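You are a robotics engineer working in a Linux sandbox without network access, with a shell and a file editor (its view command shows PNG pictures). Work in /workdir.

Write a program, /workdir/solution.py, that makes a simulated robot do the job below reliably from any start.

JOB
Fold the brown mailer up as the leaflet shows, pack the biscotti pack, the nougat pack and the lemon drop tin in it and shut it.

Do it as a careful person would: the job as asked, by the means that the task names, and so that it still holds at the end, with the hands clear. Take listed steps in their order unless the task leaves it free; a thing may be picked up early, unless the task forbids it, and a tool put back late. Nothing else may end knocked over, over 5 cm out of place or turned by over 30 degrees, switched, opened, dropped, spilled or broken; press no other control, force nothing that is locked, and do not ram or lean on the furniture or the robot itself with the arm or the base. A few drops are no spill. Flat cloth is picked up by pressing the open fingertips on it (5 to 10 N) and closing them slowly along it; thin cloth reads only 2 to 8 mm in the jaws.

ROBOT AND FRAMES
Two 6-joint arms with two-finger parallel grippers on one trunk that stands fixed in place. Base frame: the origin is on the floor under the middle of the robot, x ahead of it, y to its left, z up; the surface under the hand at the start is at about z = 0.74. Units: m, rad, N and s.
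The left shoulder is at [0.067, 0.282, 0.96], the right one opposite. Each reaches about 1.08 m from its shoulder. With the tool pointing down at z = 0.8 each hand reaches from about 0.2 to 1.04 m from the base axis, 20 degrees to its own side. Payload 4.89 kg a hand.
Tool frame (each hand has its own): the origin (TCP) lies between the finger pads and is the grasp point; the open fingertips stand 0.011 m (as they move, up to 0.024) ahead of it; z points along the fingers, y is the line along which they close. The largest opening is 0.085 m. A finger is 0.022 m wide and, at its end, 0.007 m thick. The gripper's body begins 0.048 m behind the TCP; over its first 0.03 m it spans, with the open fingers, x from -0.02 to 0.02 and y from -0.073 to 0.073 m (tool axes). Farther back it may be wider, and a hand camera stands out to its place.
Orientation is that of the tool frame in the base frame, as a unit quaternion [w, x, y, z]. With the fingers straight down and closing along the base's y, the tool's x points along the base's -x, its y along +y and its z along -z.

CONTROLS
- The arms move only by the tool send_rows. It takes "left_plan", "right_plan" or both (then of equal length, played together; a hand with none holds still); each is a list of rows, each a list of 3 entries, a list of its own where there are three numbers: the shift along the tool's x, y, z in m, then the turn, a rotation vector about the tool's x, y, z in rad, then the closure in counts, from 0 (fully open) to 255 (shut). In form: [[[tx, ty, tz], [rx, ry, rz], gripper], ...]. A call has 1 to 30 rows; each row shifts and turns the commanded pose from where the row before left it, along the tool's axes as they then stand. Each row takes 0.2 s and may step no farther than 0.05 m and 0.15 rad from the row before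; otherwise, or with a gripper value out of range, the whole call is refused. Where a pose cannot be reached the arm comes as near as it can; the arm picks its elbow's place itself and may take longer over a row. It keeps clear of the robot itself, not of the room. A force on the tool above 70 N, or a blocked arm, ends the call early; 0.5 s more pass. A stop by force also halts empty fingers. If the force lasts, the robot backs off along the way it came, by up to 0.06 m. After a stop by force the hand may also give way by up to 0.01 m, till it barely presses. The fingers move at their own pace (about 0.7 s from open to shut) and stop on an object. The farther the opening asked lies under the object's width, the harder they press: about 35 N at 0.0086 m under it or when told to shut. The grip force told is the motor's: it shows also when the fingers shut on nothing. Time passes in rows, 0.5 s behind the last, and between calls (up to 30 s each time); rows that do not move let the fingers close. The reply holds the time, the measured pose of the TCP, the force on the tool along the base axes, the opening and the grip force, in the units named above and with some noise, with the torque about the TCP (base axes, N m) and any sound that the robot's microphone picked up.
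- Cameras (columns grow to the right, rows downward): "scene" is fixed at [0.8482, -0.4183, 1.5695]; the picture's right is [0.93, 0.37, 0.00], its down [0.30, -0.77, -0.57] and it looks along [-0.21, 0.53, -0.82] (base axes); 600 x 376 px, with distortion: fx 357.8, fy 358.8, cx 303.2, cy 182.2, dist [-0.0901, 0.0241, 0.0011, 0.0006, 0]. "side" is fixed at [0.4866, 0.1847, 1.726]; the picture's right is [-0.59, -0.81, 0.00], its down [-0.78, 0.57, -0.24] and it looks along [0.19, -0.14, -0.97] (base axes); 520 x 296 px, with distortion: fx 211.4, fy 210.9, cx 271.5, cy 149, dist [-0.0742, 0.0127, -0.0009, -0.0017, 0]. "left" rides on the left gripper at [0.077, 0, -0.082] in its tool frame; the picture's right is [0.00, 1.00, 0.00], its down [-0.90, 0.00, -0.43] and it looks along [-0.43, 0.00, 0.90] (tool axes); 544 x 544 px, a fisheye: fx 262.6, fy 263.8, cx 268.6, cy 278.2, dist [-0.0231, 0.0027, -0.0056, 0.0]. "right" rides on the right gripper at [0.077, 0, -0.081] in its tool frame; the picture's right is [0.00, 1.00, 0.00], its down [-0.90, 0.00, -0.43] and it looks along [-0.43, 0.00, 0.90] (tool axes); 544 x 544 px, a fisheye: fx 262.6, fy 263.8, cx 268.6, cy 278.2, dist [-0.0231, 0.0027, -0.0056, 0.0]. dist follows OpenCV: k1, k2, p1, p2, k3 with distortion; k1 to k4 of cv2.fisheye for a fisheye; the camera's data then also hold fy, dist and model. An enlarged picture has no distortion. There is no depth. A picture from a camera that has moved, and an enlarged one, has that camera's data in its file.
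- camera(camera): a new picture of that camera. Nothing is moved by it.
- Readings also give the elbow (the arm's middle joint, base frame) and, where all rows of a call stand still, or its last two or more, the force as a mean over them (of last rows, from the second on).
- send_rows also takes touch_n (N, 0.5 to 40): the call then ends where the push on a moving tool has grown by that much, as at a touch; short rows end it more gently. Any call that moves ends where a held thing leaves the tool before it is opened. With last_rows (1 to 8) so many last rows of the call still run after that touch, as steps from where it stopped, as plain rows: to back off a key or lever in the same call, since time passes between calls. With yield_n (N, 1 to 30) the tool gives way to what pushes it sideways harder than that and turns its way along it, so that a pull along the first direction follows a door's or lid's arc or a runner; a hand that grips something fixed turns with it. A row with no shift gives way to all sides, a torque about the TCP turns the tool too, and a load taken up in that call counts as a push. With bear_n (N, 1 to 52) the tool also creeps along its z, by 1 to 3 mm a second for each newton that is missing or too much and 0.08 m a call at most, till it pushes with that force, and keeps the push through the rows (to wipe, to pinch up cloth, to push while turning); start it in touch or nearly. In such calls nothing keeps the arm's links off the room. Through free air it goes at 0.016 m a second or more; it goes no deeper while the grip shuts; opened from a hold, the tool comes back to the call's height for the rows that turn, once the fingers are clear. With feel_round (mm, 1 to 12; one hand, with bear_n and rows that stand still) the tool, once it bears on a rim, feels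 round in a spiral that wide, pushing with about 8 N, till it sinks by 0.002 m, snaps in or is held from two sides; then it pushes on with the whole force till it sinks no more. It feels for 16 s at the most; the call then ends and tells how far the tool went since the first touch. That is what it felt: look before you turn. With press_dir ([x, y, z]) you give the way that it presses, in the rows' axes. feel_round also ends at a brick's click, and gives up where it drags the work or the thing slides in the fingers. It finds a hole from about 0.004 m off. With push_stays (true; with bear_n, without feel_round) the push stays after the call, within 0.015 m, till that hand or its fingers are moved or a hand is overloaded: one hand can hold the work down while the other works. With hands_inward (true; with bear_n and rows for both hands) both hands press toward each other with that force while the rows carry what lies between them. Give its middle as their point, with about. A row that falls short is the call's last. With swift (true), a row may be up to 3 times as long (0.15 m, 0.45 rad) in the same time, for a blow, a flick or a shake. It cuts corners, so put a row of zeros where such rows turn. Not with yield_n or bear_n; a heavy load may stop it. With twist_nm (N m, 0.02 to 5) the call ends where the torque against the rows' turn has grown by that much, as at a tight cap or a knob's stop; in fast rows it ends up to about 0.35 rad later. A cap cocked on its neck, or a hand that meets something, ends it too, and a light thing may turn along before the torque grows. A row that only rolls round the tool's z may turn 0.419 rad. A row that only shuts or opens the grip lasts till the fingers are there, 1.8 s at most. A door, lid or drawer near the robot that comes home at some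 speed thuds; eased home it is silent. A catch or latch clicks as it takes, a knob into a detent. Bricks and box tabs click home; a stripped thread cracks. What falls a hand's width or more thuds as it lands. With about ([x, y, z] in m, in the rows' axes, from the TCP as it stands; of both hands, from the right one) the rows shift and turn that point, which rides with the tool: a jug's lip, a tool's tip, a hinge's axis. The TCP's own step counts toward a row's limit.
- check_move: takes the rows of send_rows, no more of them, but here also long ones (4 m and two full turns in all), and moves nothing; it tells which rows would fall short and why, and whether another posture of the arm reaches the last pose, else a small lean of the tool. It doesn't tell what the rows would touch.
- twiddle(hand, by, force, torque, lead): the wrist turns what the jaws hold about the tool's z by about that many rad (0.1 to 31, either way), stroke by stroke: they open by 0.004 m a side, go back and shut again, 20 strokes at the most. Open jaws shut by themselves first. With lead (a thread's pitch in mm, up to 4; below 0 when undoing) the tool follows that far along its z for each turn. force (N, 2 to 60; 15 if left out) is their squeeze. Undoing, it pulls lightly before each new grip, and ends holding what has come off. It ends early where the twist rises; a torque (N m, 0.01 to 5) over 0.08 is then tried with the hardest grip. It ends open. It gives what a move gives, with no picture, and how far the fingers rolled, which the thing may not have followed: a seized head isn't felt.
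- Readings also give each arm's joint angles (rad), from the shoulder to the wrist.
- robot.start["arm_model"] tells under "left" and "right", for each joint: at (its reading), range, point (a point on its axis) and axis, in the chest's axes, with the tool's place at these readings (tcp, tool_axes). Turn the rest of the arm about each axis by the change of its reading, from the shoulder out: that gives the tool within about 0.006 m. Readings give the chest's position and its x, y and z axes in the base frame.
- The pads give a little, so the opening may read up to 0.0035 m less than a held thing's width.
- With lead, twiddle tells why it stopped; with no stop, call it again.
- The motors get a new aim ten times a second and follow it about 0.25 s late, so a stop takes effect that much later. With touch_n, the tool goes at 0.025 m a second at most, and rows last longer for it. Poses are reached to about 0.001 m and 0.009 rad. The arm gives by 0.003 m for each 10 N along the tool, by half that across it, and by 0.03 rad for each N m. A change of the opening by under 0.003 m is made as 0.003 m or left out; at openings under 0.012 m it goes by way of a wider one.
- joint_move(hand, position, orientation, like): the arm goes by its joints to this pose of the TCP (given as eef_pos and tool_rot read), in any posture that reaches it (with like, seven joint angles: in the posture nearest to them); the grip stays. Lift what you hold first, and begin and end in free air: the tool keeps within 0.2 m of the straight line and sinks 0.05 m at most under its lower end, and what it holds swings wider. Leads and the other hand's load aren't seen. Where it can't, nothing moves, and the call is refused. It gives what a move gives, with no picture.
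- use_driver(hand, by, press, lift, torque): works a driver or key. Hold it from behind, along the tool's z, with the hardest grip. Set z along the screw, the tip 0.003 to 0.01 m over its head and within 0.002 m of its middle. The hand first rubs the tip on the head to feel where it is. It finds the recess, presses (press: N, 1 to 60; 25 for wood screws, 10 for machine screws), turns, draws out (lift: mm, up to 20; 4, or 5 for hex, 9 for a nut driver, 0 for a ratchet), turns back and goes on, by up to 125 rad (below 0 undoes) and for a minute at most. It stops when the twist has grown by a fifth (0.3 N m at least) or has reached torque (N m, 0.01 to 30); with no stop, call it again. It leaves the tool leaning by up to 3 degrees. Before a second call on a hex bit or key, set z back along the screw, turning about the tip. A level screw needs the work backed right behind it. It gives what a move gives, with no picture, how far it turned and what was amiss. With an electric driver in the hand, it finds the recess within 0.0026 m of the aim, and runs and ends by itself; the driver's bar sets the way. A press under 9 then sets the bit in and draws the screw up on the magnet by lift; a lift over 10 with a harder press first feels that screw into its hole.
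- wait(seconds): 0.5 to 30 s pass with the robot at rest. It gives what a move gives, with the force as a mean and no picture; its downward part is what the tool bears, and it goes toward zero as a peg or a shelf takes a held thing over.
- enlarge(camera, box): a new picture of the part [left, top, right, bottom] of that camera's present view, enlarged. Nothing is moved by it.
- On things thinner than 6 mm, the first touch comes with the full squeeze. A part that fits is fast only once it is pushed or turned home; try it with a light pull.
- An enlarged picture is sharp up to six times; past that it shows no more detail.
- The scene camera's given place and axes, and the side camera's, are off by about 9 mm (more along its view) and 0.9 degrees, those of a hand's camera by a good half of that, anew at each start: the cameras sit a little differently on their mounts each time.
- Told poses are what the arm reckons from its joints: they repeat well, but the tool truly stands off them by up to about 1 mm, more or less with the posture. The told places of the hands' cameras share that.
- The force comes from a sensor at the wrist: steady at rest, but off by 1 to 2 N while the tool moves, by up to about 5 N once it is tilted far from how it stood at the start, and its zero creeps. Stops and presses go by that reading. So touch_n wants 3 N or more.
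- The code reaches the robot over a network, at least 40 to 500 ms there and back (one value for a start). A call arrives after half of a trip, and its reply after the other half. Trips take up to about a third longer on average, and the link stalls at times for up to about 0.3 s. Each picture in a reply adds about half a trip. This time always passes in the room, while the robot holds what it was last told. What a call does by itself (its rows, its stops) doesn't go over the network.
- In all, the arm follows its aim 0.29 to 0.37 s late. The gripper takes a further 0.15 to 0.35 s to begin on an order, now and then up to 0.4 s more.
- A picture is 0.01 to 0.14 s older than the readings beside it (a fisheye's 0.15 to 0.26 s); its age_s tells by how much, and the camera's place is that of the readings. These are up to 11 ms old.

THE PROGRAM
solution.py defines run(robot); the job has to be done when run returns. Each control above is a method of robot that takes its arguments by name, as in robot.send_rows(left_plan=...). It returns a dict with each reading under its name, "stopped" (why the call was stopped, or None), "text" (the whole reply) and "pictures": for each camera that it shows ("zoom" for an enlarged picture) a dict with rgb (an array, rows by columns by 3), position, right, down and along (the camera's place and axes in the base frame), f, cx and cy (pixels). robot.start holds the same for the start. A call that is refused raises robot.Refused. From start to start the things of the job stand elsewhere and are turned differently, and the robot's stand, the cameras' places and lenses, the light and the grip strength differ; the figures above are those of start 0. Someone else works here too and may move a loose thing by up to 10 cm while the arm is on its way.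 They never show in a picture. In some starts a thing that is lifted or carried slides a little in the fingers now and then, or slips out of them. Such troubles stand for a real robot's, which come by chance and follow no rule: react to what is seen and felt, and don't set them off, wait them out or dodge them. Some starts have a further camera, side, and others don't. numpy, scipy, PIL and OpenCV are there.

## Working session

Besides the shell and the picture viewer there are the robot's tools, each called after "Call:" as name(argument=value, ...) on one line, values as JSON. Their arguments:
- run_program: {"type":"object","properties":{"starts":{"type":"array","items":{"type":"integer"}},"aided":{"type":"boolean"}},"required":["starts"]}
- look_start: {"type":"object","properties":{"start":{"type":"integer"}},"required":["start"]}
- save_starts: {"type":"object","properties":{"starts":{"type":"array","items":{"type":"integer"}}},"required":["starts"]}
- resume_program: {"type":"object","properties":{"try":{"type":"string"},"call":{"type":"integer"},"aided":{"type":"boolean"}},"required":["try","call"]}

Start 0 reads:
time: 0.0
left_eef_pos: [0.6657, 0.3167, 1.0594]
left_tool_rot: [0.001, 0.001, 1.0, 0.0]
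left_contact_force: [0.0, 0.0, 0.0]
left_ft_torque: [0.0, 0.0, 0.0]
left_opening: 0.0851
left_finger_force: 0.1
left_joint angles: [-0.051, 0.269, 0.0, 1.477, 1.749, 1.571, -0.052]
left_elbow: [0.1729, 0.419, 1.37]
right_eef_pos: [0.5585, -0.2051, 1.07]
right_tool_rot: [0.0, 0.0, 1.0, 0.0]
right_contact_force: [0.0, 0.0, 0.0]
right_ft_torque: [0.0, 0.0, 0.0]
right_opening: 0.0851
right_finger_force: 0.0
right_joint angles: [0.157, 0.096, 0.0, 1.658, 1.754, 1.571, 0.159]
right_elbow: [0.0989, -0.4069, 1.383]
chest position: [0.0001, -0.0001, 0.9601]
chest axes: [[1.0, 0.0, 0.0], [0.0, 1.0, 0.0], [0.0, 0.0, 1.0]]
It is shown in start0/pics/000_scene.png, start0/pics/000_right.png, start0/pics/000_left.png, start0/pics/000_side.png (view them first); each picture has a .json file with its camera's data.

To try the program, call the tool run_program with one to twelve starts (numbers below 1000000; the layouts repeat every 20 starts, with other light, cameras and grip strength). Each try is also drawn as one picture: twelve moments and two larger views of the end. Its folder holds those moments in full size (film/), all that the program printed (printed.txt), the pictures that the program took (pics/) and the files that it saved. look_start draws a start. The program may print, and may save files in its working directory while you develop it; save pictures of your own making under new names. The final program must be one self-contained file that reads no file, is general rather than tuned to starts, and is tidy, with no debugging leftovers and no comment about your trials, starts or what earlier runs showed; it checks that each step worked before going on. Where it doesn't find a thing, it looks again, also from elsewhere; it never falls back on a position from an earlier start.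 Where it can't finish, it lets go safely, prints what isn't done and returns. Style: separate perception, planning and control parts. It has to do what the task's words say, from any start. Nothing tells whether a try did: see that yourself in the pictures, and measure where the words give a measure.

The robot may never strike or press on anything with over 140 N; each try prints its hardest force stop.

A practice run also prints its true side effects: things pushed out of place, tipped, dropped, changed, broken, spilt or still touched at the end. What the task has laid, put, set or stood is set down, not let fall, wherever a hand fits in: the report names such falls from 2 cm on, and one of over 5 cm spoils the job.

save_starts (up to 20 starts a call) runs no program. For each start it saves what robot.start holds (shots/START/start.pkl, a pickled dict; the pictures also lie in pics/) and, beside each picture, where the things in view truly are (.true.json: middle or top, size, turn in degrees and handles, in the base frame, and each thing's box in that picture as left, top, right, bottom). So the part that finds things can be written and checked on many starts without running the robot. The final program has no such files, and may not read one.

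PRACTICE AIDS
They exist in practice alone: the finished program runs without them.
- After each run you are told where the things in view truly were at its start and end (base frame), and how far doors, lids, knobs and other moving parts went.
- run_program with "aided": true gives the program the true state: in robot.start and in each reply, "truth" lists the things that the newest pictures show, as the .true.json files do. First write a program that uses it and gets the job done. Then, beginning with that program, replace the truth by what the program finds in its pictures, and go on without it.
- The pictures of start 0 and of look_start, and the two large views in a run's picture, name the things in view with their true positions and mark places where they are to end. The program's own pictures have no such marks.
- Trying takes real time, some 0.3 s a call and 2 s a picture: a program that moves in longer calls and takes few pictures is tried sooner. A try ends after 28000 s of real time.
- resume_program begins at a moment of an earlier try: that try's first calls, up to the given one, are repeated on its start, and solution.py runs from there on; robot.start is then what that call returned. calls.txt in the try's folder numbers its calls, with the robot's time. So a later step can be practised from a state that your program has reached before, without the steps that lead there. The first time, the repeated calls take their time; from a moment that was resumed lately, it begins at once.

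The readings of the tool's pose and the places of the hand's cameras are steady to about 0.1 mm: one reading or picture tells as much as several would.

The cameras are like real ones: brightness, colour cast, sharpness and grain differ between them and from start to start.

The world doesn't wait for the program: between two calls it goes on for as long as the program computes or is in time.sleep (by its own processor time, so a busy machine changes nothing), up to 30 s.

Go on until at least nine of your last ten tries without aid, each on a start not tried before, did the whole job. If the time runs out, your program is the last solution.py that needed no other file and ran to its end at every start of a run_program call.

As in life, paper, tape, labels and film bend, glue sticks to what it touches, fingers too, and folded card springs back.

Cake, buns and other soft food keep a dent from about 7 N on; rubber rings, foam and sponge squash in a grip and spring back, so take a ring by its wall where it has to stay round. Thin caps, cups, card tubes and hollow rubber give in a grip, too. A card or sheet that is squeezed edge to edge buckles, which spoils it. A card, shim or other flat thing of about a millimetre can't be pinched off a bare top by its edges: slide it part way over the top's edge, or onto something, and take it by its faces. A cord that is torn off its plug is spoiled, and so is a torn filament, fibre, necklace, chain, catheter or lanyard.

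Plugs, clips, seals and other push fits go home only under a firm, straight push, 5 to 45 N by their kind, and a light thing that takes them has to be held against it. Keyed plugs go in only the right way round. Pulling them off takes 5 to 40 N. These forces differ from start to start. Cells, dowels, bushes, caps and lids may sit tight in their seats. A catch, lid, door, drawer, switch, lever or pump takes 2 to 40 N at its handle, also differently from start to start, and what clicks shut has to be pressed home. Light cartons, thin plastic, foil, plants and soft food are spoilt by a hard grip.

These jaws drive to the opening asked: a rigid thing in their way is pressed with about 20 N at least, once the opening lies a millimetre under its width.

```bash
cd /workdir; ls -laR . | head -50; for f in start0/pics/*.json; do echo $f; cat $f; echo; done; nproc; free -g; python3 -c "import cv2, scipy, numpy; print(cv2.__version__, scipy.__version__, numpy.__version__)"
```

```text
.:
total 16
drwxr-xr-x  4 agent agent 4096 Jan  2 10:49 .
drwxr-xr-x 22 root  root  4096 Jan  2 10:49 ..
drwxr-xr-x  2 agent agent 4096 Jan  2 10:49 pics
drwxr-xr-x  3 agent agent 4096 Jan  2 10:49 start0

./pics:
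total 8
drwxr-xr-x 2 agent agent 4096 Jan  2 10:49 .
drwxr-xr-x 4 agent agent 4096 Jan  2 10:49 ..

./start0:
total 12
drwxr-xr-x 3 agent agent 4096 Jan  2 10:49 .
drwxr-xr-x 4 agent agent 4096 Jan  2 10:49 ..
drwxr-xr-x 2 agent agent 4096 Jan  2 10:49 pics

./start0/pics:
total 1360
drwxr-xr-x 2 agent agent   4096 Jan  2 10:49 .
drwxr-xr-x 3 agent agent   4096 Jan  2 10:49 ..
-rw-r--r-- 1 agent agent    271 Jan  1  1970 000_left.json
-rw-r--r-- 1 agent agent 355468 Jan  1  1970 000_left.png
-rw-r--r-- 1 agent agent    269 Jan  1  1970 000_right.json
-rw-r--r-- 1 agent agent 447886 Jan  1  1970 000_right.png
-rw-r--r-- 1 agent agent    276 Jan  1  1970 000_scene.json
-rw-r--r-- 1 agent agent 310819 Jan  1  1970 000_scene.png
-rw-r--r-- 1 agent agent    278 Jan  1  1970 000_side.json
-rw-r--r-- 1 agent agent 248315 Jan  1  1970 000_side.png
start0/pics/000_left.json
{"position": [0.5895, 0.3156, 1.1407], "right": [0.0015, 1.0, -0.0005], "down": [0.9019, -0.0012, 0.4319], "along": [0.4319, -0.0011, -0.9019], "f": 262.6, "cx": 268.6, "cy": 278.2, "fy": 263.8, "dist": [-0.0231, 0.0027, -0.0056, 0.0], "model": "fisheye", "age_s": 0.215}
start0/pics/000_right.json
{"position": [0.4821, -0.2057, 1.151], "right": [0.001, 1.0, 0.0002], "down": [0.9025, -0.0011, 0.4307], "along": [0.4307, -0.0003, -0.9025], "f": 262.6, "cx": 268.6, "cy": 278.2, "fy": 263.8, "dist": [-0.0231, 0.0027, -0.0056, 0.0], "model": "fisheye", "age_s": 0.187}
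start0/pics/000_scene.json
{"position": [0.8482, -0.4183, 1.5695], "right": [0.9296, 0.3686, 0.0], "down": [0.3038, -0.7662, -0.5663], "along": [-0.2087, 0.5264, -0.8242], "f": 357.8, "cx": 303.2, "cy": 182.2, "fy": 358.8, "dist": [-0.0901, 0.0241, 0.0011, 0.0006, 0], "model": "radial", "age_s": 0.129}
start0/pics/000_side.json
{"position": [0.4866, 0.1847, 1.726], "right": [-0.5895, -0.8077, 0.0], "down": [-0.7847, 0.5727, -0.2374], "along": [0.1917, -0.1399, -0.9714], "f": 211.4, "cx": 271.5, "cy": 149.0, "fy": 210.9, "dist": [-0.0742, 0.0127, -0.0009, -0.0017, 0], "model": "radial", "age_s": 0.121}
2
               total        used        free      shared  buff/cache   available
Mem:               3           0           3           0           0           3
Swap:              0           0           0
4.12.0 1.16.1 2.3.5
```

View /workdir/start0/pics/000_scene.png

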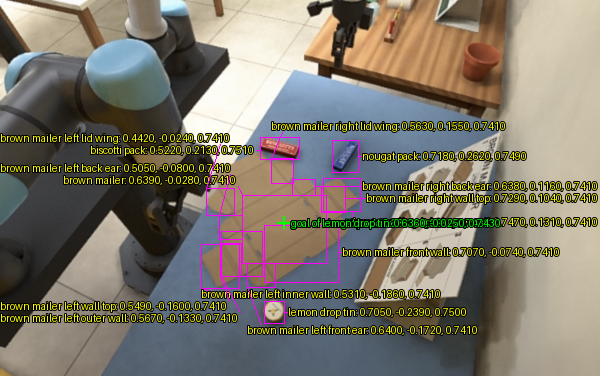

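View /workdir/start0/pics/000_right.png

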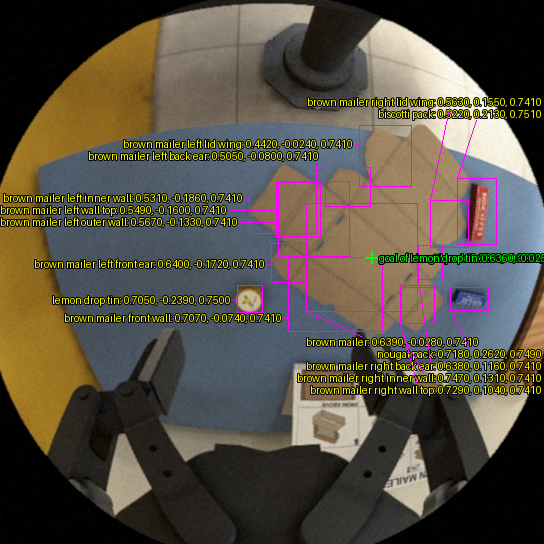

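View /workdir/start0/pics/000_left.png

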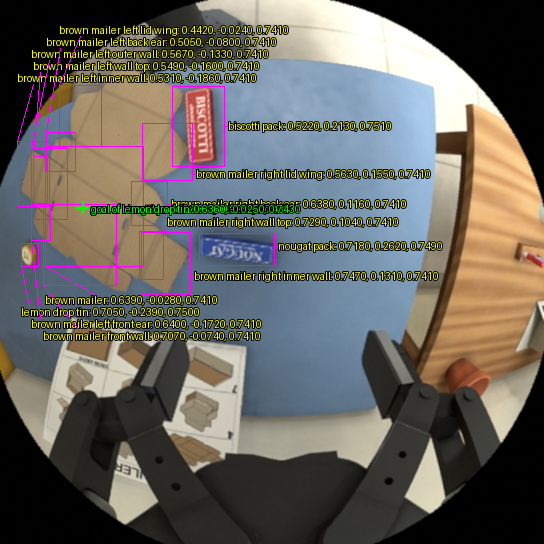

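View /workdir/start0/pics/000_side.png

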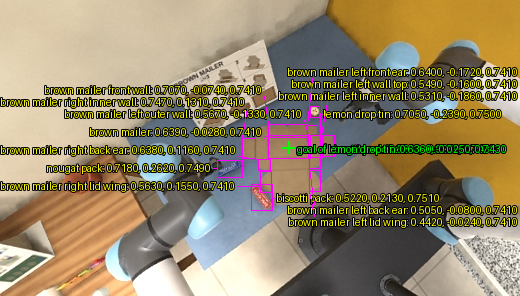

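Call:
save_starts(starts=[0,1,2,3,4,5,6,7,8,9,10,11,12,13,14,15,16,17,18,19])

```text
shots/0: start.pkl, pics/000_scene.true.json, pics/000_right.true.json, pics/000_left.true.json, pics/000_side.true.json
shots/1: start.pkl, pics/000_scene.true.json, pics/000_right.true.json, pics/000_left.true.json, pics/000_side.true.json
shots/2: start.pkl, pics/000_scene.true.json, pics/000_right.true.json, pics/000_left.true.json, pics/000_side.true.json
shots/3: start.pkl, pics/000_scene.true.json, pics/000_right.true.json, pics/000_left.true.json, pics/000_side.true.json
shots/4: start.pkl, pics/000_scene.true.json, pics/000_right.true.json, pics/000_left.true.json, pics/000_side.true.json
shots/5: start.pkl, pics/000_scene.true.json, pics/000_right.true.json, pics/000_left.true.json, pics/000_side.true.json
shots/6: start.pkl, pics/000_scene.true.json, pics/000_right.true.json, pics/000_left.true.json, pics/000_side.true.json
shots/7: start.pkl, pics/000_scene.true.json, pics/000_right.true.json, pics/000_left.true.json, pics/000_side.true.json
shots/8: start.pkl, pics/000_scene.true.json, pics/000_right.true.json, pics/000_left.true.json, pics/000_side.true.json
shots/9: start.pkl, pics/000_scene.true.json, pics/000_right.true.json, pics/000_left.true.json, pics/000_side.true.json
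shots/10: start.pkl, pics/000_scene.true.json, pics/000_right.true.json, pics/000_left.true.json, pics/000_side.true.json
shots/11: start.pkl, pics/000_scene.true.json, pics/000_right.true.json, pics/000_left.true.json, pics/000_side.true.json
shots/12: start.pkl, pics/000_scene.true.json, pics/000_right.true.json, pics/000_left.true.json, pics/000_side.true.json
shots/13: start.pkl, pics/000_scene.true.json, pics/000_right.true.json, pics/000_left.true.json, pics/000_side.true.json
shots/14: start.pkl, pics/000_scene.true.json, pics/000_right.true.json, pics/000_left.true.json, pics/000_side.true.json
shots/15: start.pkl, pics/000_scene.true.json, pics/000_right.true.json, pics/000_left.true.json, pics/000_side.true.json
shots/16: start.pkl, pics/000_scene.true.json, pics/000_right.true.json, pics/000_left.true.json, pics/000_side.true.json
shots/17: start.pkl, pics/000_scene.true.json, pics/000_right.true.json, pics/000_left.true.json, pics/000_side.true.json
shots/18: start.pkl, pics/000_scene.true.json, pics/000_right.true.json, pics/000_left.true.json, pics/000_side.true.json
shots/19: start.pkl, pics/000_scene.true.json, pics/000_right.true.json, pics/000_left.true.json, pics/000_side.true.json
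```

```bash
cd /workdir; ls -R shots | head -40
```

```text
shots:
0
1
10
11
12
13
14
15
16
17
18
19
2
3
4
5
6
7
8
9

shots/0:
pics
start.pkl

shots/0/pics:
000_left.json
000_left.png
000_left.true.json
000_right.json
000_right.png
000_right.true.json
000_scene.json
000_scene.png
000_scene.true.json
000_side.json
000_side.png
000_side.true.json
```

```bash
cd /workdir; cat shots/0/pics/000_scene.true.json; echo; python3 -c "
import pickle
d=pickle.load(open('shots/0/start.pkl','rb'))
for k,v in d.items():
    if k=='pictures':
        for c,p in v.items(): print(c,{a:(b.shape if a=='rgb' else b) for a,b in p.items()})
    else: print(k,v)
"
```

```text
{"time_s": 0.0, "things": [{"name": "brown mailer", "centre": [0.639, -0.028, 0.741], "size": [0.196, 0.108, 0.003], "yaw": 56.0, "tilt": 0, "foot_top_z": [0.74, 0.743], "box": [242, 195, 326, 263]}, {"name": "biscotti pack", "centre": [0.522, 0.213, 0.751], "size": [0.115, 0.038, 0.022], "yaw": 3.0, "tilt": 0, "foot_top_z": [0.74, 0.762], "box": [260, 137, 299, 159]}, {"name": "brown mailer inside", "top": [0.636, -0.025, 0.743], "size": [0.152, 0.081], "yaw": 56.0}, {"name": "nougat pack", "centre": [0.718, 0.262, 0.749], "size": [0.115, 0.03, 0.018], "yaw": -99.0, "tilt": 0, "foot_top_z": [0.74, 0.758], "box": [332, 140, 358, 172]}, {"name": "lemon drop tin", "centre": [0.705, -0.239, 0.75], "size": [0.046, 0.046, 0.021], "yaw": 160.0, "tilt": 0, "foot_top_z": [0.74, 0.761], "box": [264, 301, 284, 323]}, {"name": "brown mailer left inner wall", "centre": [0.531, -0.186, 0.741], "handles": [[0.52, -0.203, 0.741]], "moves": "turns", "axis": [-0.83, 0.56, 0.0], "pivot": [0.547, -0.163, 0.741], "now": 0.0, "shut_open": [90.0, 0.0], "box": [201, 244, 239, 288]}, {"name": "brown mailer left wall top", "centre": [0.549, -0.16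, 0.741], "moves": "turns", "axis": [-0.83, 0.56, 0.0], "pivot": [0.551, -0.157, 0.741], "now": 0.0, "shut_open": [90.0, 0.0], "box": [220, 243, 241, 276]}, {"name": "brown mailer left outer wall", "centre": [0.567, -0.133, 0.741], "moves": "turns", "axis": [-0.83, 0.56, 0.0], "pivot": [0.584, -0.109, 0.741], "now": -0.0, "shut_open": [90.0, 0.0], "box": [221, 231, 262, 276]}, {"name": "brown mailer left front ear", "centre": [0.64, -0.172, 0.741], "handles": [[0.626, -0.185, 0.741]], "moves": "turns", "axis": [-0.83, 0.56, 0.0], "pivot": [0.655, -0.153, 0.741], "now": -0.0, "shut_open": [90.0, 0.0], "box": [247, 263, 275, 287]}, {"name": "brown mailer left back ear", "centre": [0.505, -0.08, 0.741], "handles": [[0.498, -0.097, 0.741]], "moves": "turns", "axis": [-0.83, 0.56, 0.0], "pivot": [0.516, -0.059, 0.741], "now": 0.0, "shut_open": [90.0, 0.0], "box": [219, 215, 242, 239]}, {"name": "brown mailer right lid wing", "centre": [0.563, 0.155, 0.741], "handles": [[0.565, 0.177, 0.741]], "moves": "turns", "axis": [0.83, -0.56, 0.0], "pivot": [0.553, 0.136, 0.741], "now": 0.0, "shut_open": [90.0, 0.0], "box": [271, 158, 293, 183]}, {"name": "brown mailer right back ear", "centre": [0.638, 0.116, 0.741], "handles": [[0.652, 0.129, 0.741]], "moves": "turns", "axis": [0.83, -0.56, 0.0], "pivot": [0.623, 0.098, 0.741], "now": 0.0, "shut_open": [90.0, 0.0], "box": [292, 179, 315, 195]}, {"name": "brown mailer right inner wall", "centre": [0.747, 0.131, 0.741], "handles": [[0.758, 0.148, 0.741]], "moves": "turns", "axis": [0.83, -0.56, 0.0], "pivot": [0.731, 0.107, 0.741], "now": 0.0, "shut_open": [90.0, 0.0], "box": [323, 178, 360, 211]}, {"name": "brown mailer front wall", "centre": [0.707, -0.074, 0.741], "moves": "turns", "axis": [-0.56, -0.83, 0.0], "pivot": [0.684, -0.058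, 0.741], "now": 0.0, "shut_open": [90.0, 0.0], "box": [264, 225, 338, 282]}, {"name": "brown mailer right wall top", "centre": [0.729, 0.104, 0.741], "moves": "turns", "axis": [0.83, -0.56, 0.0], "pivot": [0.727, 0.102, 0.741], "now": 0.0, "shut_open": [90.0, 0.0], "box": [321, 186, 345, 212]}, {"name": "brown mailer left lid wing", "centre": [0.442, -0.024, 0.741], "handles": [[0.421, -0.035, 0.741]], "moves": "turns", "axis": [-0.83, 0.56, 0.0], "pivot": [0.455, -0.008, 0.741], "now": 0.0, "shut_open": [90.0, 0.0], "box": [206, 188, 234, 215]}]}
stopped None
text time: 0.0
left_eef_pos: [0.6657, 0.3167, 1.0594]
left_tool_rot: [0.001, 0.001, 1.0, 0.0]
left_contact_force: [0.0, 0.0, 0.0]
left_ft_torque: [0.0, 0.0, 0.0]
left_opening: 0.0851
left_finger_force: 0.1
left_joint angles: [-0.051, 0.269, 0.0, 1.477, 1.749, 1.571, -0.052]
left_elbow: [0.1729, 0.419, 1.37]
right_eef_pos: [0.5585, -0.2051, 1.07]
right_tool_rot: [0.0, 0.0, 1.0, 0.0]
right_contact_force: [0.0, 0.0, 0.0]
right_ft_torque: [0.0, 0.0, 0.0]
right_opening: 0.0851
right_finger_force: 0.0
right_joint angles: [0.157, 0.096, 0.0, 1.658, 1.754, 1.571, 0.159]
right_elbow: [0.0989, -0.4069, 1.383]
chest position: [0.0001, -0.0001, 0.9601]
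chest axes: [[1.0, 0.0, 0.0], [0.0, 1.0, 0.0], [0.0, 0.0, 1.0]]
time 0.0
left_eef_pos [0.6657, 0.3167, 1.0594]
left_tool_rot [0.001, 0.001, 1.0, 0.0]
left_contact_force [0.0, 0.0, 0.0]
left_ft_torque [0.0, 0.0, 0.0]
left_opening 0.0851
left_finger_force 0.1
left_joint angles [-0.051, 0.269, 0.0, 1.477, 1.749, 1.571, -0.052]
left_elbow [0.1729, 0.419, 1.37]
right_eef_pos [0.5585, -0.2051, 1.07]
right_tool_rot [0.0, 0.0, 1.0, 0.0]
right_contact_force [0.0, 0.0, 0.0]
right_ft_torque [0.0, 0.0, 0.0]
right_opening 0.0851
right_finger_force 0.0
right_joint angles [0.157, 0.096, 0.0, 1.658, 1.754, 1.571, 0.159]
right_elbow [0.0989, -0.4069, 1.383]
chest position [0.0001, -0.0001, 0.9601]
chest axes [[1.0, 0.0, 0.0], [0.0, 1.0, 0.0], [0.0, 0.0, 1.0]]
scene {'position': array([ 0.8482, -0.4183,  1.5695]), 'right': array([0.9296, 0.3686, 0.    ]), 'down': array([ 0.3038, -0.7662, -0.5663]), 'along': array([-0.2087,  0.5264, -0.8242]), 'f': 357.8, 'cx': 303.2, 'cy': 182.2, 'fy': 358.8, 'dist': array([-0.0901,  0.0241,  0.0011,  0.0006,  0.    ]), 'model': 'radial', 'age_s': 0.129, 'rgb': (376, 600, 3)}
right {'position': array([ 0.4821, -0.2057,  1.151 ]), 'right': array([1.e-03, 1.e+00, 2.e-04]), 'down': array([ 0.9025, -0.0011,  0.4307]), 'along': array([ 4.307e-01, -3.000e-04, -9.025e-01]), 'f': 262.6, 'cx': 268.6, 'cy': 278.2, 'fy': 263.8, 'dist': array([-0.0231,  0.0027, -0.0056,  0.    ]), 'model': 'fisheye', 'age_s': 0.187, 'rgb': (544, 544, 3)}
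left {'position': array([0.5895, 0.3156, 1.1407]), 'right': array([ 1.5e-03,  1.0e+00, -5.0e-04]), 'down': array([ 0.9019, -0.0012,  0.4319]), 'along': array([ 0.4319, -0.0011, -0.9019]), 'f': 262.6, 'cx': 268.6, 'cy': 278.2, 'fy': 263.8, 'dist': array([-0.0231,  0.0027, -0.0056,  0.    ]), 'model': 'fisheye', 'age_s': 0.215, 'rgb': (544, 544, 3)}
side {'position': array([0.4866, 0.1847, 1.726 ]), 'right': array([-0.5895, -0.8077,  0.    ]), 'down': array([-0.7847,  0.5727, -0.2374]), 'along': array([ 0.1917, -0.1399, -0.9714]), 'f': 211.4, 'cx': 271.5, 'cy': 149.0, 'fy': 210.9, 'dist': array([-0.0742,  0.0127, -0.0009, -0.0017,  0.    ]), 'model': 'radial', 'age_s': 0.121, 'rgb': (296, 520, 3)}
arm_model {'left': {'at': [-0.05131, 0.2693, 0.0, 1.47725, 1.74865, 1.56992, -0.05219], 'range': [[-2.96706, 2.96706], [-1.65806, 1.95477], [0.0, 0.0], [0.03491, 2.86234], [-1.15192, 4.76475], [-2.96706, 2.96706], [-3.05433, 3.05433]], 'point': [[0.06, 0.42, 0.0], [0.0671, 0.2822, 0.0], [0.0671, 0.2822, 0.0], [0.1733, 0.4188, 0.4097], [0.5587, 0.4386, 0.3412], [0.5652, 0.3118, 0.3412], [0.6653, 0.3168, 0.2414]], 'axis': [[0.0, 0.0, -1.0], [-0.0513, 0.9987, 0.0], [0.0, 0.0, 0.0], [-0.0513, 0.9987, 0.0], [0.0513, -0.9987, 0.0], [0.9987, 0.0513, 0.0021], [-0.0021, 0.0007, 1.0]], 'slides': [False, False, False, False, False, False, False], 'tcp': [0.6656, 0.3167, 0.0993], 'tool_axes': [[-1.0, 0.0009, -0.0021], [0.0009, 1.0, -0.0007], [0.0021, -0.0007, -1.0]]}, 'right': {'at': [0.15778, 0.09512, 0.0, 1.65789, 1.75371, 1.57097, 0.15795], 'range': [[-2.96706, 2.96706], [-1.65806, 1.95477], [0.0, 0.0], [0.03491, 2.86234], [-1.15192, 4.76475], [-2.96706, 2.96706], [-3.05433, 3.05433]], 'point': [[0.06, -0.42, 0.0], [0.0383, -0.2837, 0.0], [0.0383, -0.2837, 0.0], [0.0988, -0.4067, 0.4231],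 [0.4795, -0.3462, 0.352], [0.4595, -0.2208, 0.352], [0.5584, -0.2051, 0.2521]], 'axis': [[0.0, 0.0, 1.0], [-0.1571, 0.9876, 0.0], [0.0, 0.0, 0.0], [-0.1571, 0.9876, 0.0], [0.1571, -0.9876, 0.0], [-0.9876, -0.1571, -0.0007], [0.0007, -0.0001, -1.0]], 'slides': [False, False, False, False, False, False, False], 'tcp': [0.5585, -0.2051, 0.1101], 'tool_axes': [[-1.0, 0.0002, -0.0007], [0.0002, 1.0, -0.0001], [0.0007, -0.0001, -1.0]]}}
```

```bash
cd /workdir; mkdir -p tmp; python3 -c "
import cv2,numpy as np
ims=[cv2.imread(f'shots/{i}/pics/000_scene.png') for i in range(20)]
print([i.shape for i in ims])
ims=[cv2.resize(i,(600,376)) for i in ims]
for k in range(2):
    sub=ims[k*10:k*10+10]+[np.zeros_like(ims[0])]*2
    cv2.imwrite(f'tmp/m{k}.png',np.vstack([np.hstack(sub[r*3:r*3+3]) for r in range(4)]))
"; ls shots/*/pics/000_side.png | wc -l
```

```text
[(376, 600, 3), (376, 600, 3), (376, 600, 3), (376, 600, 3), (376, 600, 3), (376, 600, 3), (376, 600, 3), (376, 600, 3), (376, 600, 3), (376, 600, 3), (376, 600, 3), (376, 600, 3), (376, 600, 3), (376, 600, 3), (376, 600, 3), (376, 600, 3), (376, 600, 3), (376, 600, 3), (376, 600, 3), (376, 600, 3)]
20
```

View /workdir/tmp/m0.png

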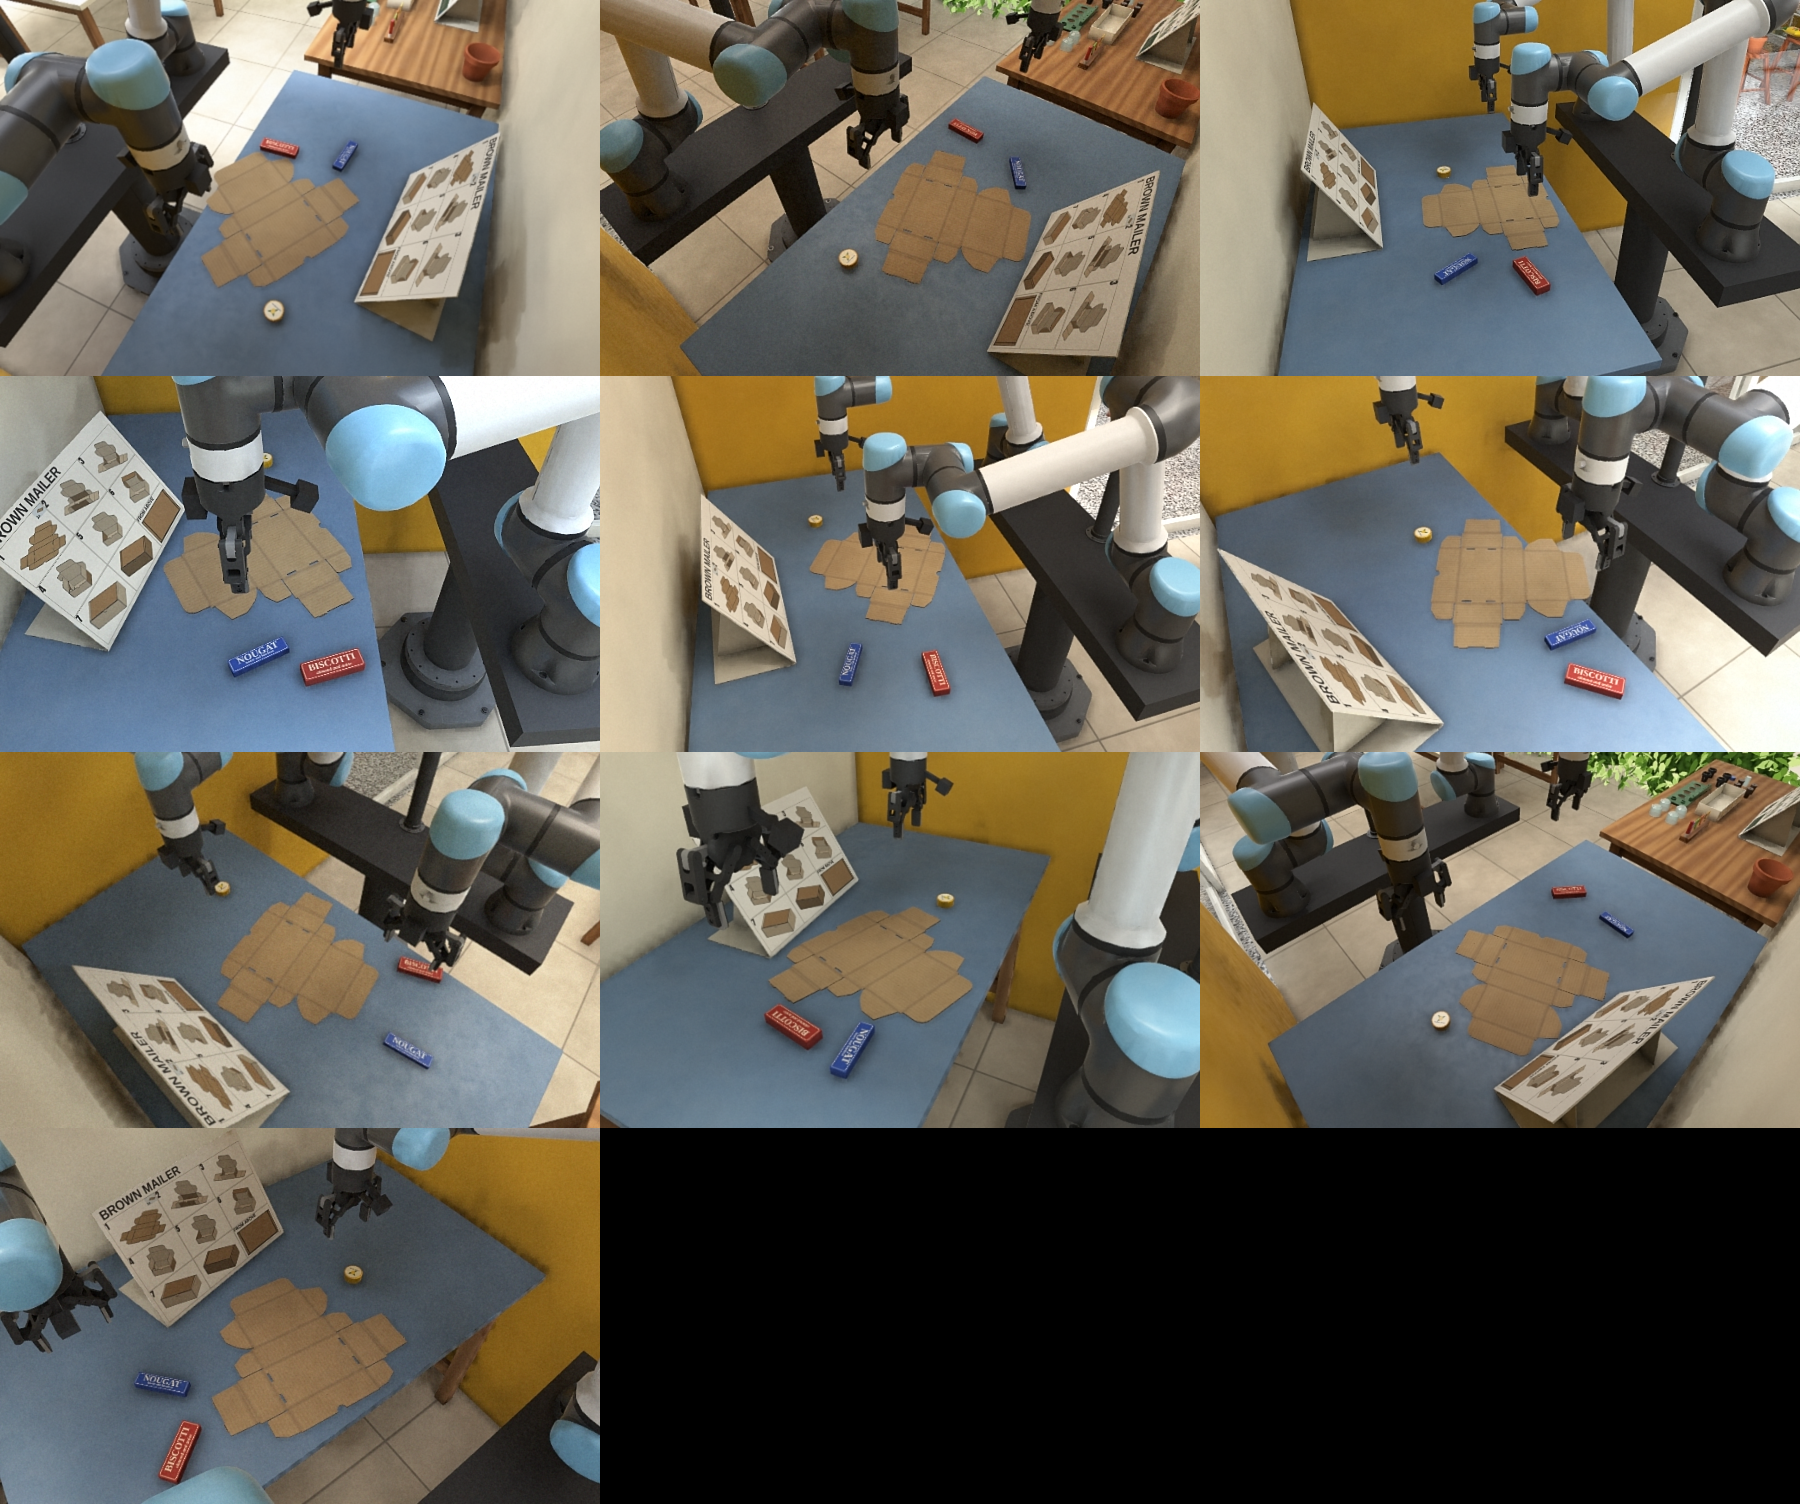

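View /workdir/tmp/m1.png

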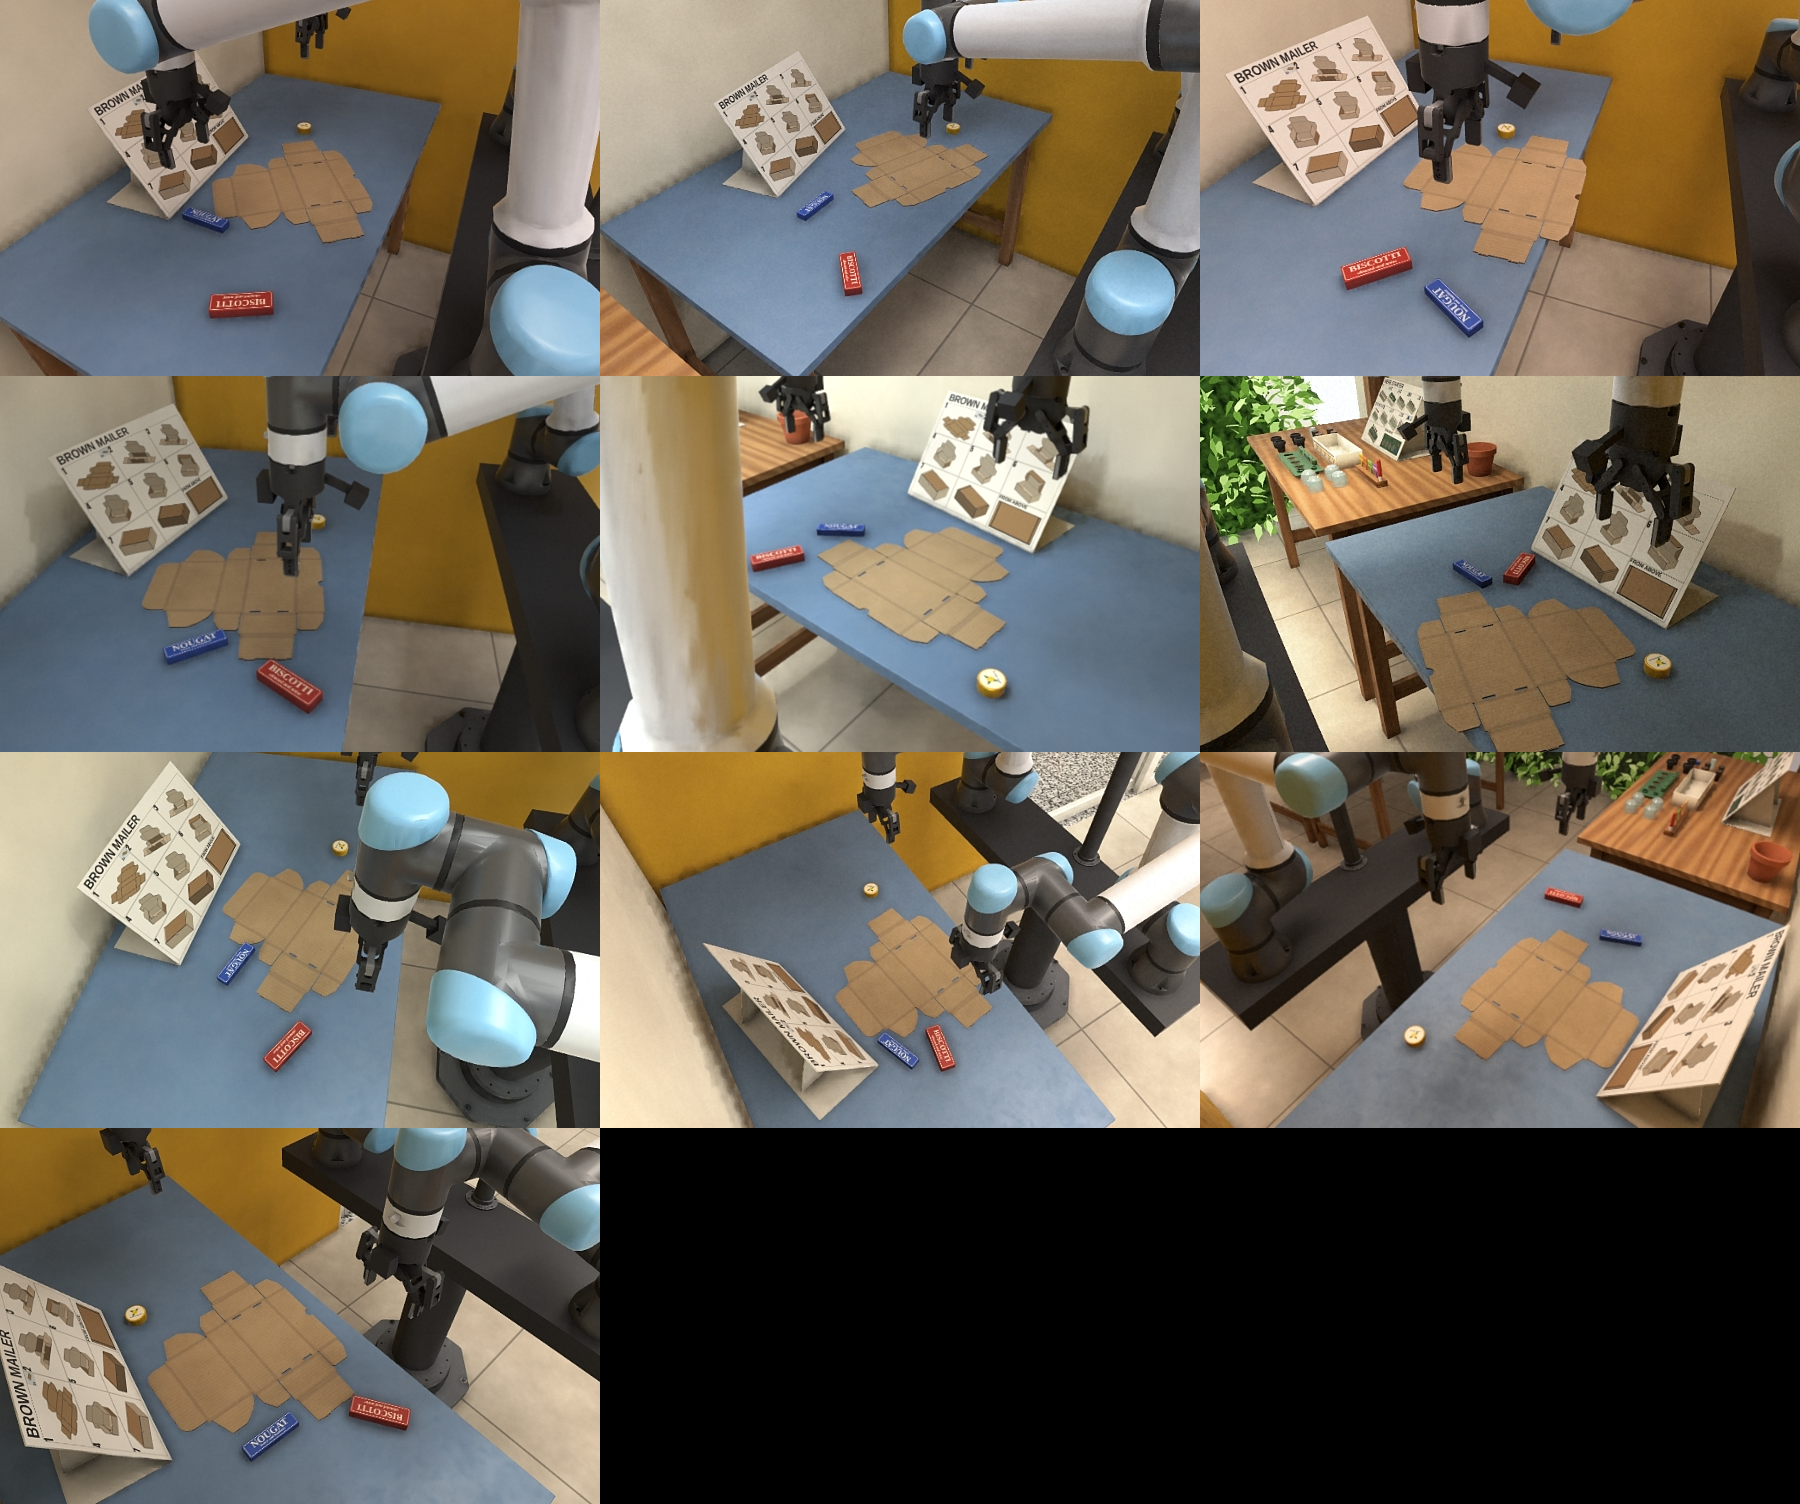

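```bash
cd /workdir; python3 -c "
import json,glob,pickle
for i in range(20):
    T={}
    for f in glob.glob(f'shots/{i}/pics/*.true.json'):
        for t in json.load(open(f))['things']: T[t['name']]=t
    d=pickle.load(open(f'shots/{i}/start.pkl','rb'))
    print(i,d['left_eef_pos'],d['right_eef_pos'],d['chest position'],list(d['pictures']))
    for n,t in T.items():
        if 'moves' not in t: print('   ',n,t.get('centre',t.get('top')),t['size'],t['yaw'])
"
```

```text
0 [0.6657, 0.3167, 1.0594] [0.5585, -0.2051, 1.07] [0.0001, -0.0001, 0.9601] ['scene', 'right', 'left', 'side']
    brown mailer [0.639, -0.028, 0.741] [0.196, 0.108, 0.003] 56.0
    biscotti pack [0.522, 0.213, 0.751] [0.115, 0.038, 0.022] 3.0
    brown mailer inside [0.636, -0.025, 0.743] [0.152, 0.081] 56.0
    nougat pack [0.718, 0.262, 0.749] [0.115, 0.03, 0.018] -99.0
    lemon drop tin [0.705, -0.239, 0.75] [0.046, 0.046, 0.021] 160.0
1 [0.6528, 0.4566, 1.0062] [0.5853, -0.098, 1.0469] [0.0001, 0.0002, 0.9601] ['scene', 'right', 'left', 'side']
    brown mailer [0.617, 0.039, 0.741] [0.196, 0.108, 0.003] -72.0
    biscotti pack [0.533, 0.36, 0.751] [0.115, 0.038, 0.022] 177.0
    brown mailer inside [0.621, 0.04, 0.743] [0.152, 0.081] -72.0
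    nougat pack [0.751, 0.299, 0.749] [0.115, 0.03, 0.018] -54.0
    lemon drop tin [0.559, -0.214, 0.75] [0.046, 0.046, 0.021] 90.0
2 [0.5492, 0.3038, 0.9846] [0.5299, -0.1846, 0.9764] [-0.0001, -0.0, 0.96] ['scene', 'right', 'left', 'side']
    brown mailer [0.502, 0.026, 0.741] [0.196, 0.108, 0.003] -93.0
    biscotti pack [0.548, 0.355, 0.751] [0.115, 0.038, 0.022] -76.0
    brown mailer inside [0.506, 0.026, 0.743] [0.152, 0.081] -93.0
    nougat pack [0.717, 0.286, 0.749] [0.115, 0.03, 0.018] 30.0
    lemon drop tin [0.679, -0.187, 0.75] [0.046, 0.046, 0.021] -62.0
3 [0.5847, 0.4143, 1.0772] [0.5975, -0.1367, 1.0653] [-0.0, 0.0, 0.9601] ['scene', 'right', 'left', 'side']
    brown mailer [0.543, 0.061, 0.741] [0.196, 0.108, 0.003] -61.0
    biscotti pack [0.453, 0.393, 0.751] [0.115, 0.038, 0.022] -165.0
    brown mailer inside [0.546, 0.063, 0.743] [0.152, 0.081] -61.0
    nougat pack [0.59, 0.364, 0.749] [0.115, 0.03, 0.018] -154.0
    lemon drop tin [0.591, -0.251, 0.75] [0.046, 0.046, 0.021] 14.0
4 [0.6362, 0.2113, 1.0002] [0.671, -0.2224, 0.9841] [-0.0, -0.0, 0.9599] ['scene', 'right', 'left', 'side']
    brown mailer [0.523, -0.077, 0.741] [0.196, 0.108, 0.003] -119.0
    biscotti pack [0.551, 0.314, 0.751] [0.115, 0.038, 0.022] 87.0
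    brown mailer inside [0.526, -0.079, 0.743] [0.152, 0.081] -119.0
    nougat pack [0.737, 0.234, 0.749] [0.115, 0.03, 0.018] -115.0
    lemon drop tin [0.742, -0.373, 0.75] [0.046, 0.046, 0.021] 108.0
5 [0.5174, 0.2916, 1.0116] [0.6651, -0.157, 1.0239] [-0.0001, -0.0, 0.9602] ['scene', 'right', 'left', 'side']
    brown mailer [0.581, 0.019, 0.741] [0.196, 0.108, 0.003] 59.0
    biscotti pack [0.532, 0.404, 0.751] [0.115, 0.038, 0.022] 130.0
    brown mailer inside [0.577, 0.021, 0.743] [0.152, 0.081] 59.0
    nougat pack [0.502, 0.287, 0.749] [0.115, 0.03, 0.018] -6.0
    lemon drop tin [0.648, -0.183, 0.75] [0.046, 0.046, 0.021] 89.0
6 [0.5316, 0.3077, 1.0445] [0.6615, -0.1487, 1.004] [-0.0, 0.0, 0.96] ['scene', 'right', 'left', 'side']
    brown mailer [0.558, -0.014, 0.741] [0.196, 0.108, 0.003] 10.0
    biscotti pack [0.36, 0.312, 0.751] [0.115, 0.038, 0.022] 112.0
    brown mailer inside [0.557, -0.01, 0.743] [0.152, 0.081] 10.0
    nougat pack [0.564, 0.405, 0.749] [0.115, 0.03, 0.018] 99.0
    lemon drop tin [0.52, -0.301, 0.75] [0.046, 0.046, 0.021] 175.0
    leaflet [0.909, 0.05, 0.873] [0.42, 0.193, 0.265] -90.0
7 [0.5476, 0.5092, 1.0661] [0.5601, 0.0083, 0.9952] [0.0001, 0.0001, 0.96] ['scene', 'right', 'left', 'side']
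    brown mailer [0.612, 0.142, 0.741] [0.196, 0.108, 0.003] 70.0
    biscotti pack [0.596, 0.422, 0.751] [0.115, 0.038, 0.022] -11.0
    brown mailer inside [0.608, 0.143, 0.743] [0.152, 0.081] 70.0
    nougat pack [0.469, 0.418, 0.749] [0.115, 0.03, 0.018] 94.0
    lemon drop tin [0.513, -0.133, 0.75] [0.046, 0.046, 0.021] 115.0
    leaflet [0.882, 0.062, 0.873] [0.42, 0.193, 0.265] -87.0
8 [0.5944, 0.2756, 1.0595] [0.6473, -0.2413, 1.0547] [-0.0001, -0.0001, 0.9599] ['scene', 'right', 'left', 'side']
    brown mailer [0.739, 0.012, 0.741] [0.196, 0.108, 0.003] -155.0
    biscotti pack [0.627, 0.322, 0.751] [0.115, 0.038, 0.022] 53.0
    brown mailer inside [0.741, 0.009, 0.743] [0.152, 0.081] -155.0
    nougat pack [0.826, 0.317, 0.749] [0.115, 0.03, 0.018] 178.0
    lemon drop tin [0.714, -0.289, 0.75] [0.046, 0.046, 0.021] 39.0
9 [0.6165, 0.2802, 1.0538] [0.6187, -0.2489, 0.9805] [-0.0, -0.0, 0.9601] ['scene', 'right', 'left', 'side']
    brown mailer [0.502, -0.081, 0.741] [0.196, 0.108, 0.003] -96.0
    biscotti pack [0.502, 0.238, 0.751] [0.115, 0.038, 0.022] -51.0
    brown mailer inside [0.506, -0.082, 0.743] [0.152, 0.081] -96.0
    nougat pack [0.657, 0.202, 0.749] [0.115, 0.03, 0.018] -138.0
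    lemon drop tin [0.657, -0.325, 0.75] [0.046, 0.046, 0.021] 26.0
10 [0.6186, 0.305, 1.0092] [0.6087, -0.1937, 1.0397] [-0.0002, 0.0, 0.9601] ['scene', 'right', 'left', 'side']
    brown mailer [0.526, -0.041, 0.741] [0.196, 0.108, 0.003] -50.0
    biscotti pack [0.491, 0.378, 0.751] [0.115, 0.038, 0.022] 30.0
    brown mailer inside [0.529, -0.038, 0.743] [0.152, 0.081] -50.0
    nougat pack [0.696, 0.211, 0.749] [0.115, 0.03, 0.018] 180.0
    lemon drop tin [0.677, -0.286, 0.75] [0.046, 0.046, 0.021] 132.0
11 [0.5115, 0.2297, 1.0534] [0.636, -0.1872, 1.0415] [0.0, 0.0001, 0.9601] ['scene', 'right', 'left', 'side']
    brown mailer [0.688, -0.001, 0.741] [0.196, 0.108, 0.003] -109.0
    biscotti pack [0.594, 0.445, 0.751] [0.115, 0.038, 0.022] 137.0
    brown mailer inside [0.692, -0.002, 0.743] [0.152, 0.081] -109.0
    nougat pack [0.833, 0.305, 0.749] [0.115, 0.03, 0.018] 92.0
    lemon drop tin [0.745, -0.272, 0.75] [0.046, 0.046, 0.021] -124.0
12 [0.5941, 0.4682, 1.0194] [0.5934, -0.0642, 1.0173] [0.0, -0.0001, 0.9599] ['scene', 'right', 'left', 'side']
    brown mailer [0.589, 0.145, 0.741] [0.196, 0.108, 0.003] -87.0
    biscotti pack [0.762, 0.471, 0.751] [0.115, 0.038, 0.022] -133.0
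    brown mailer inside [0.593, 0.145, 0.743] [0.152, 0.081] -87.0
    nougat pack [0.606, 0.496, 0.749] [0.115, 0.03, 0.018] -27.0
    lemon drop tin [0.714, -0.056, 0.75] [0.046, 0.046, 0.021] 91.0
13 [0.5572, 0.3171, 0.9789] [0.5584, -0.0501, 1.0521] [0.0, 0.0002, 0.9599] ['scene', 'right', 'left', 'side']
    brown mailer [0.665, 0.106, 0.741] [0.196, 0.108, 0.003] -78.0
    biscotti pack [0.563, 0.378, 0.751] [0.115, 0.038, 0.022] 152.0
    brown mailer inside [0.669, 0.106, 0.743] [0.152, 0.081] -78.0
    nougat pack [0.751, 0.323, 0.749] [0.115, 0.03, 0.018] -141.0
    lemon drop tin [0.615, -0.166, 0.75] [0.046, 0.046, 0.021] 94.0
14 [0.6461, 0.2512, 0.9913] [0.6055, -0.2901, 1.0718] [0.0, -0.0001, 0.9599] ['scene', 'right', 'left', 'side']
    brown mailer [0.603, -0.061, 0.741] [0.196, 0.108, 0.003] -94.0
    biscotti pack [0.499, 0.212, 0.751] [0.115, 0.038, 0.022] -28.0
    brown mailer inside [0.607, -0.061, 0.743] [0.152, 0.081] -94.0
    nougat pack [0.679, 0.192, 0.749] [0.115, 0.03, 0.018] -55.0
    lemon drop tin [0.482, -0.339, 0.75] [0.046, 0.046, 0.021] 53.0
15 [0.5664, 0.2022, 0.9926] [0.5569, -0.3058, 1.0698] [0.0001, -0.0001, 0.9599] ['scene', 'right', 'left', 'side']
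    brown mailer [0.473, -0.095, 0.741] [0.196, 0.108, 0.003] -105.0
    biscotti pack [0.702, 0.121, 0.751] [0.115, 0.038, 0.022] -148.0
    brown mailer inside [0.477, -0.096, 0.743] [0.152, 0.081] -105.0
    nougat pack [0.598, 0.169, 0.749] [0.115, 0.03, 0.018] -84.0
    lemon drop tin [0.701, -0.291, 0.75] [0.046, 0.046, 0.021] 170.0
16 [0.6097, 0.2022, 1.0751] [0.6656, -0.2271, 1.0422] [0.0001, -0.0001, 0.9601] ['scene', 'right', 'left', 'side']
    brown mailer [0.716, -0.027, 0.741] [0.196, 0.108, 0.003] -110.0
    biscotti pack [0.734, 0.272, 0.751] [0.115, 0.038, 0.022] 59.0
    brown mailer inside [0.719, -0.028, 0.743] [0.152, 0.081] -110.0
    nougat pack [0.903, 0.101, 0.749] [0.115, 0.03, 0.018] 70.0
    lemon drop tin [0.715, -0.319, 0.75] [0.046, 0.046, 0.021] 74.0
17 [0.6066, 0.2579, 1.038] [0.5671, -0.1925, 1.0712] [0.0001, 0.0, 0.9598] ['scene', 'right', 'left', 'side']
    brown mailer [0.564, 0.042, 0.741] [0.196, 0.108, 0.003] -82.0
    biscotti pack [0.675, 0.276, 0.751] [0.115, 0.038, 0.022] 78.0
    brown mailer inside [0.568, 0.042, 0.743] [0.152, 0.081] -82.0
    nougat pack [0.77, 0.226, 0.749] [0.115, 0.03, 0.018] -71.0
    lemon drop tin [0.57, -0.272, 0.75] [0.046, 0.046, 0.021] -41.0
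18 [0.5837, 0.1933, 1.0548] [0.5304, -0.1821, 1.0794] [0.0001, -0.0001, 0.9599] ['scene', 'right', 'left', 'side']
    brown mailer [0.635, -0.072, 0.741] [0.196, 0.108, 0.003] -94.0
    biscotti pack [0.548, 0.277, 0.751] [0.115, 0.038, 0.022] -170.0
    brown mailer inside [0.639, -0.072, 0.743] [0.152, 0.081] -94.0
    nougat pack [0.763, 0.211, 0.749] [0.115, 0.03, 0.018] 21.0
    lemon drop tin [0.506, -0.341, 0.75] [0.046, 0.046, 0.021] -153.0
19 [0.5382, 0.1566, 1.0192] [0.6793, -0.3697, 1.0267] [-0.0001, -0.0001, 0.9603] ['scene', 'right', 'left', 'side']
    brown mailer [0.616, -0.067, 0.741] [0.196, 0.108, 0.003] -93.0
    biscotti pack [0.58, 0.219, 0.751] [0.115, 0.038, 0.022] -58.0
    brown mailer inside [0.62, -0.067, 0.743] [0.152, 0.081] -93.0
    nougat pack [0.767, 0.113, 0.749] [0.115, 0.03, 0.018] 177.0
    lemon drop tin [0.812, -0.312, 0.75] [0.046, 0.046, 0.021] 165.0
```

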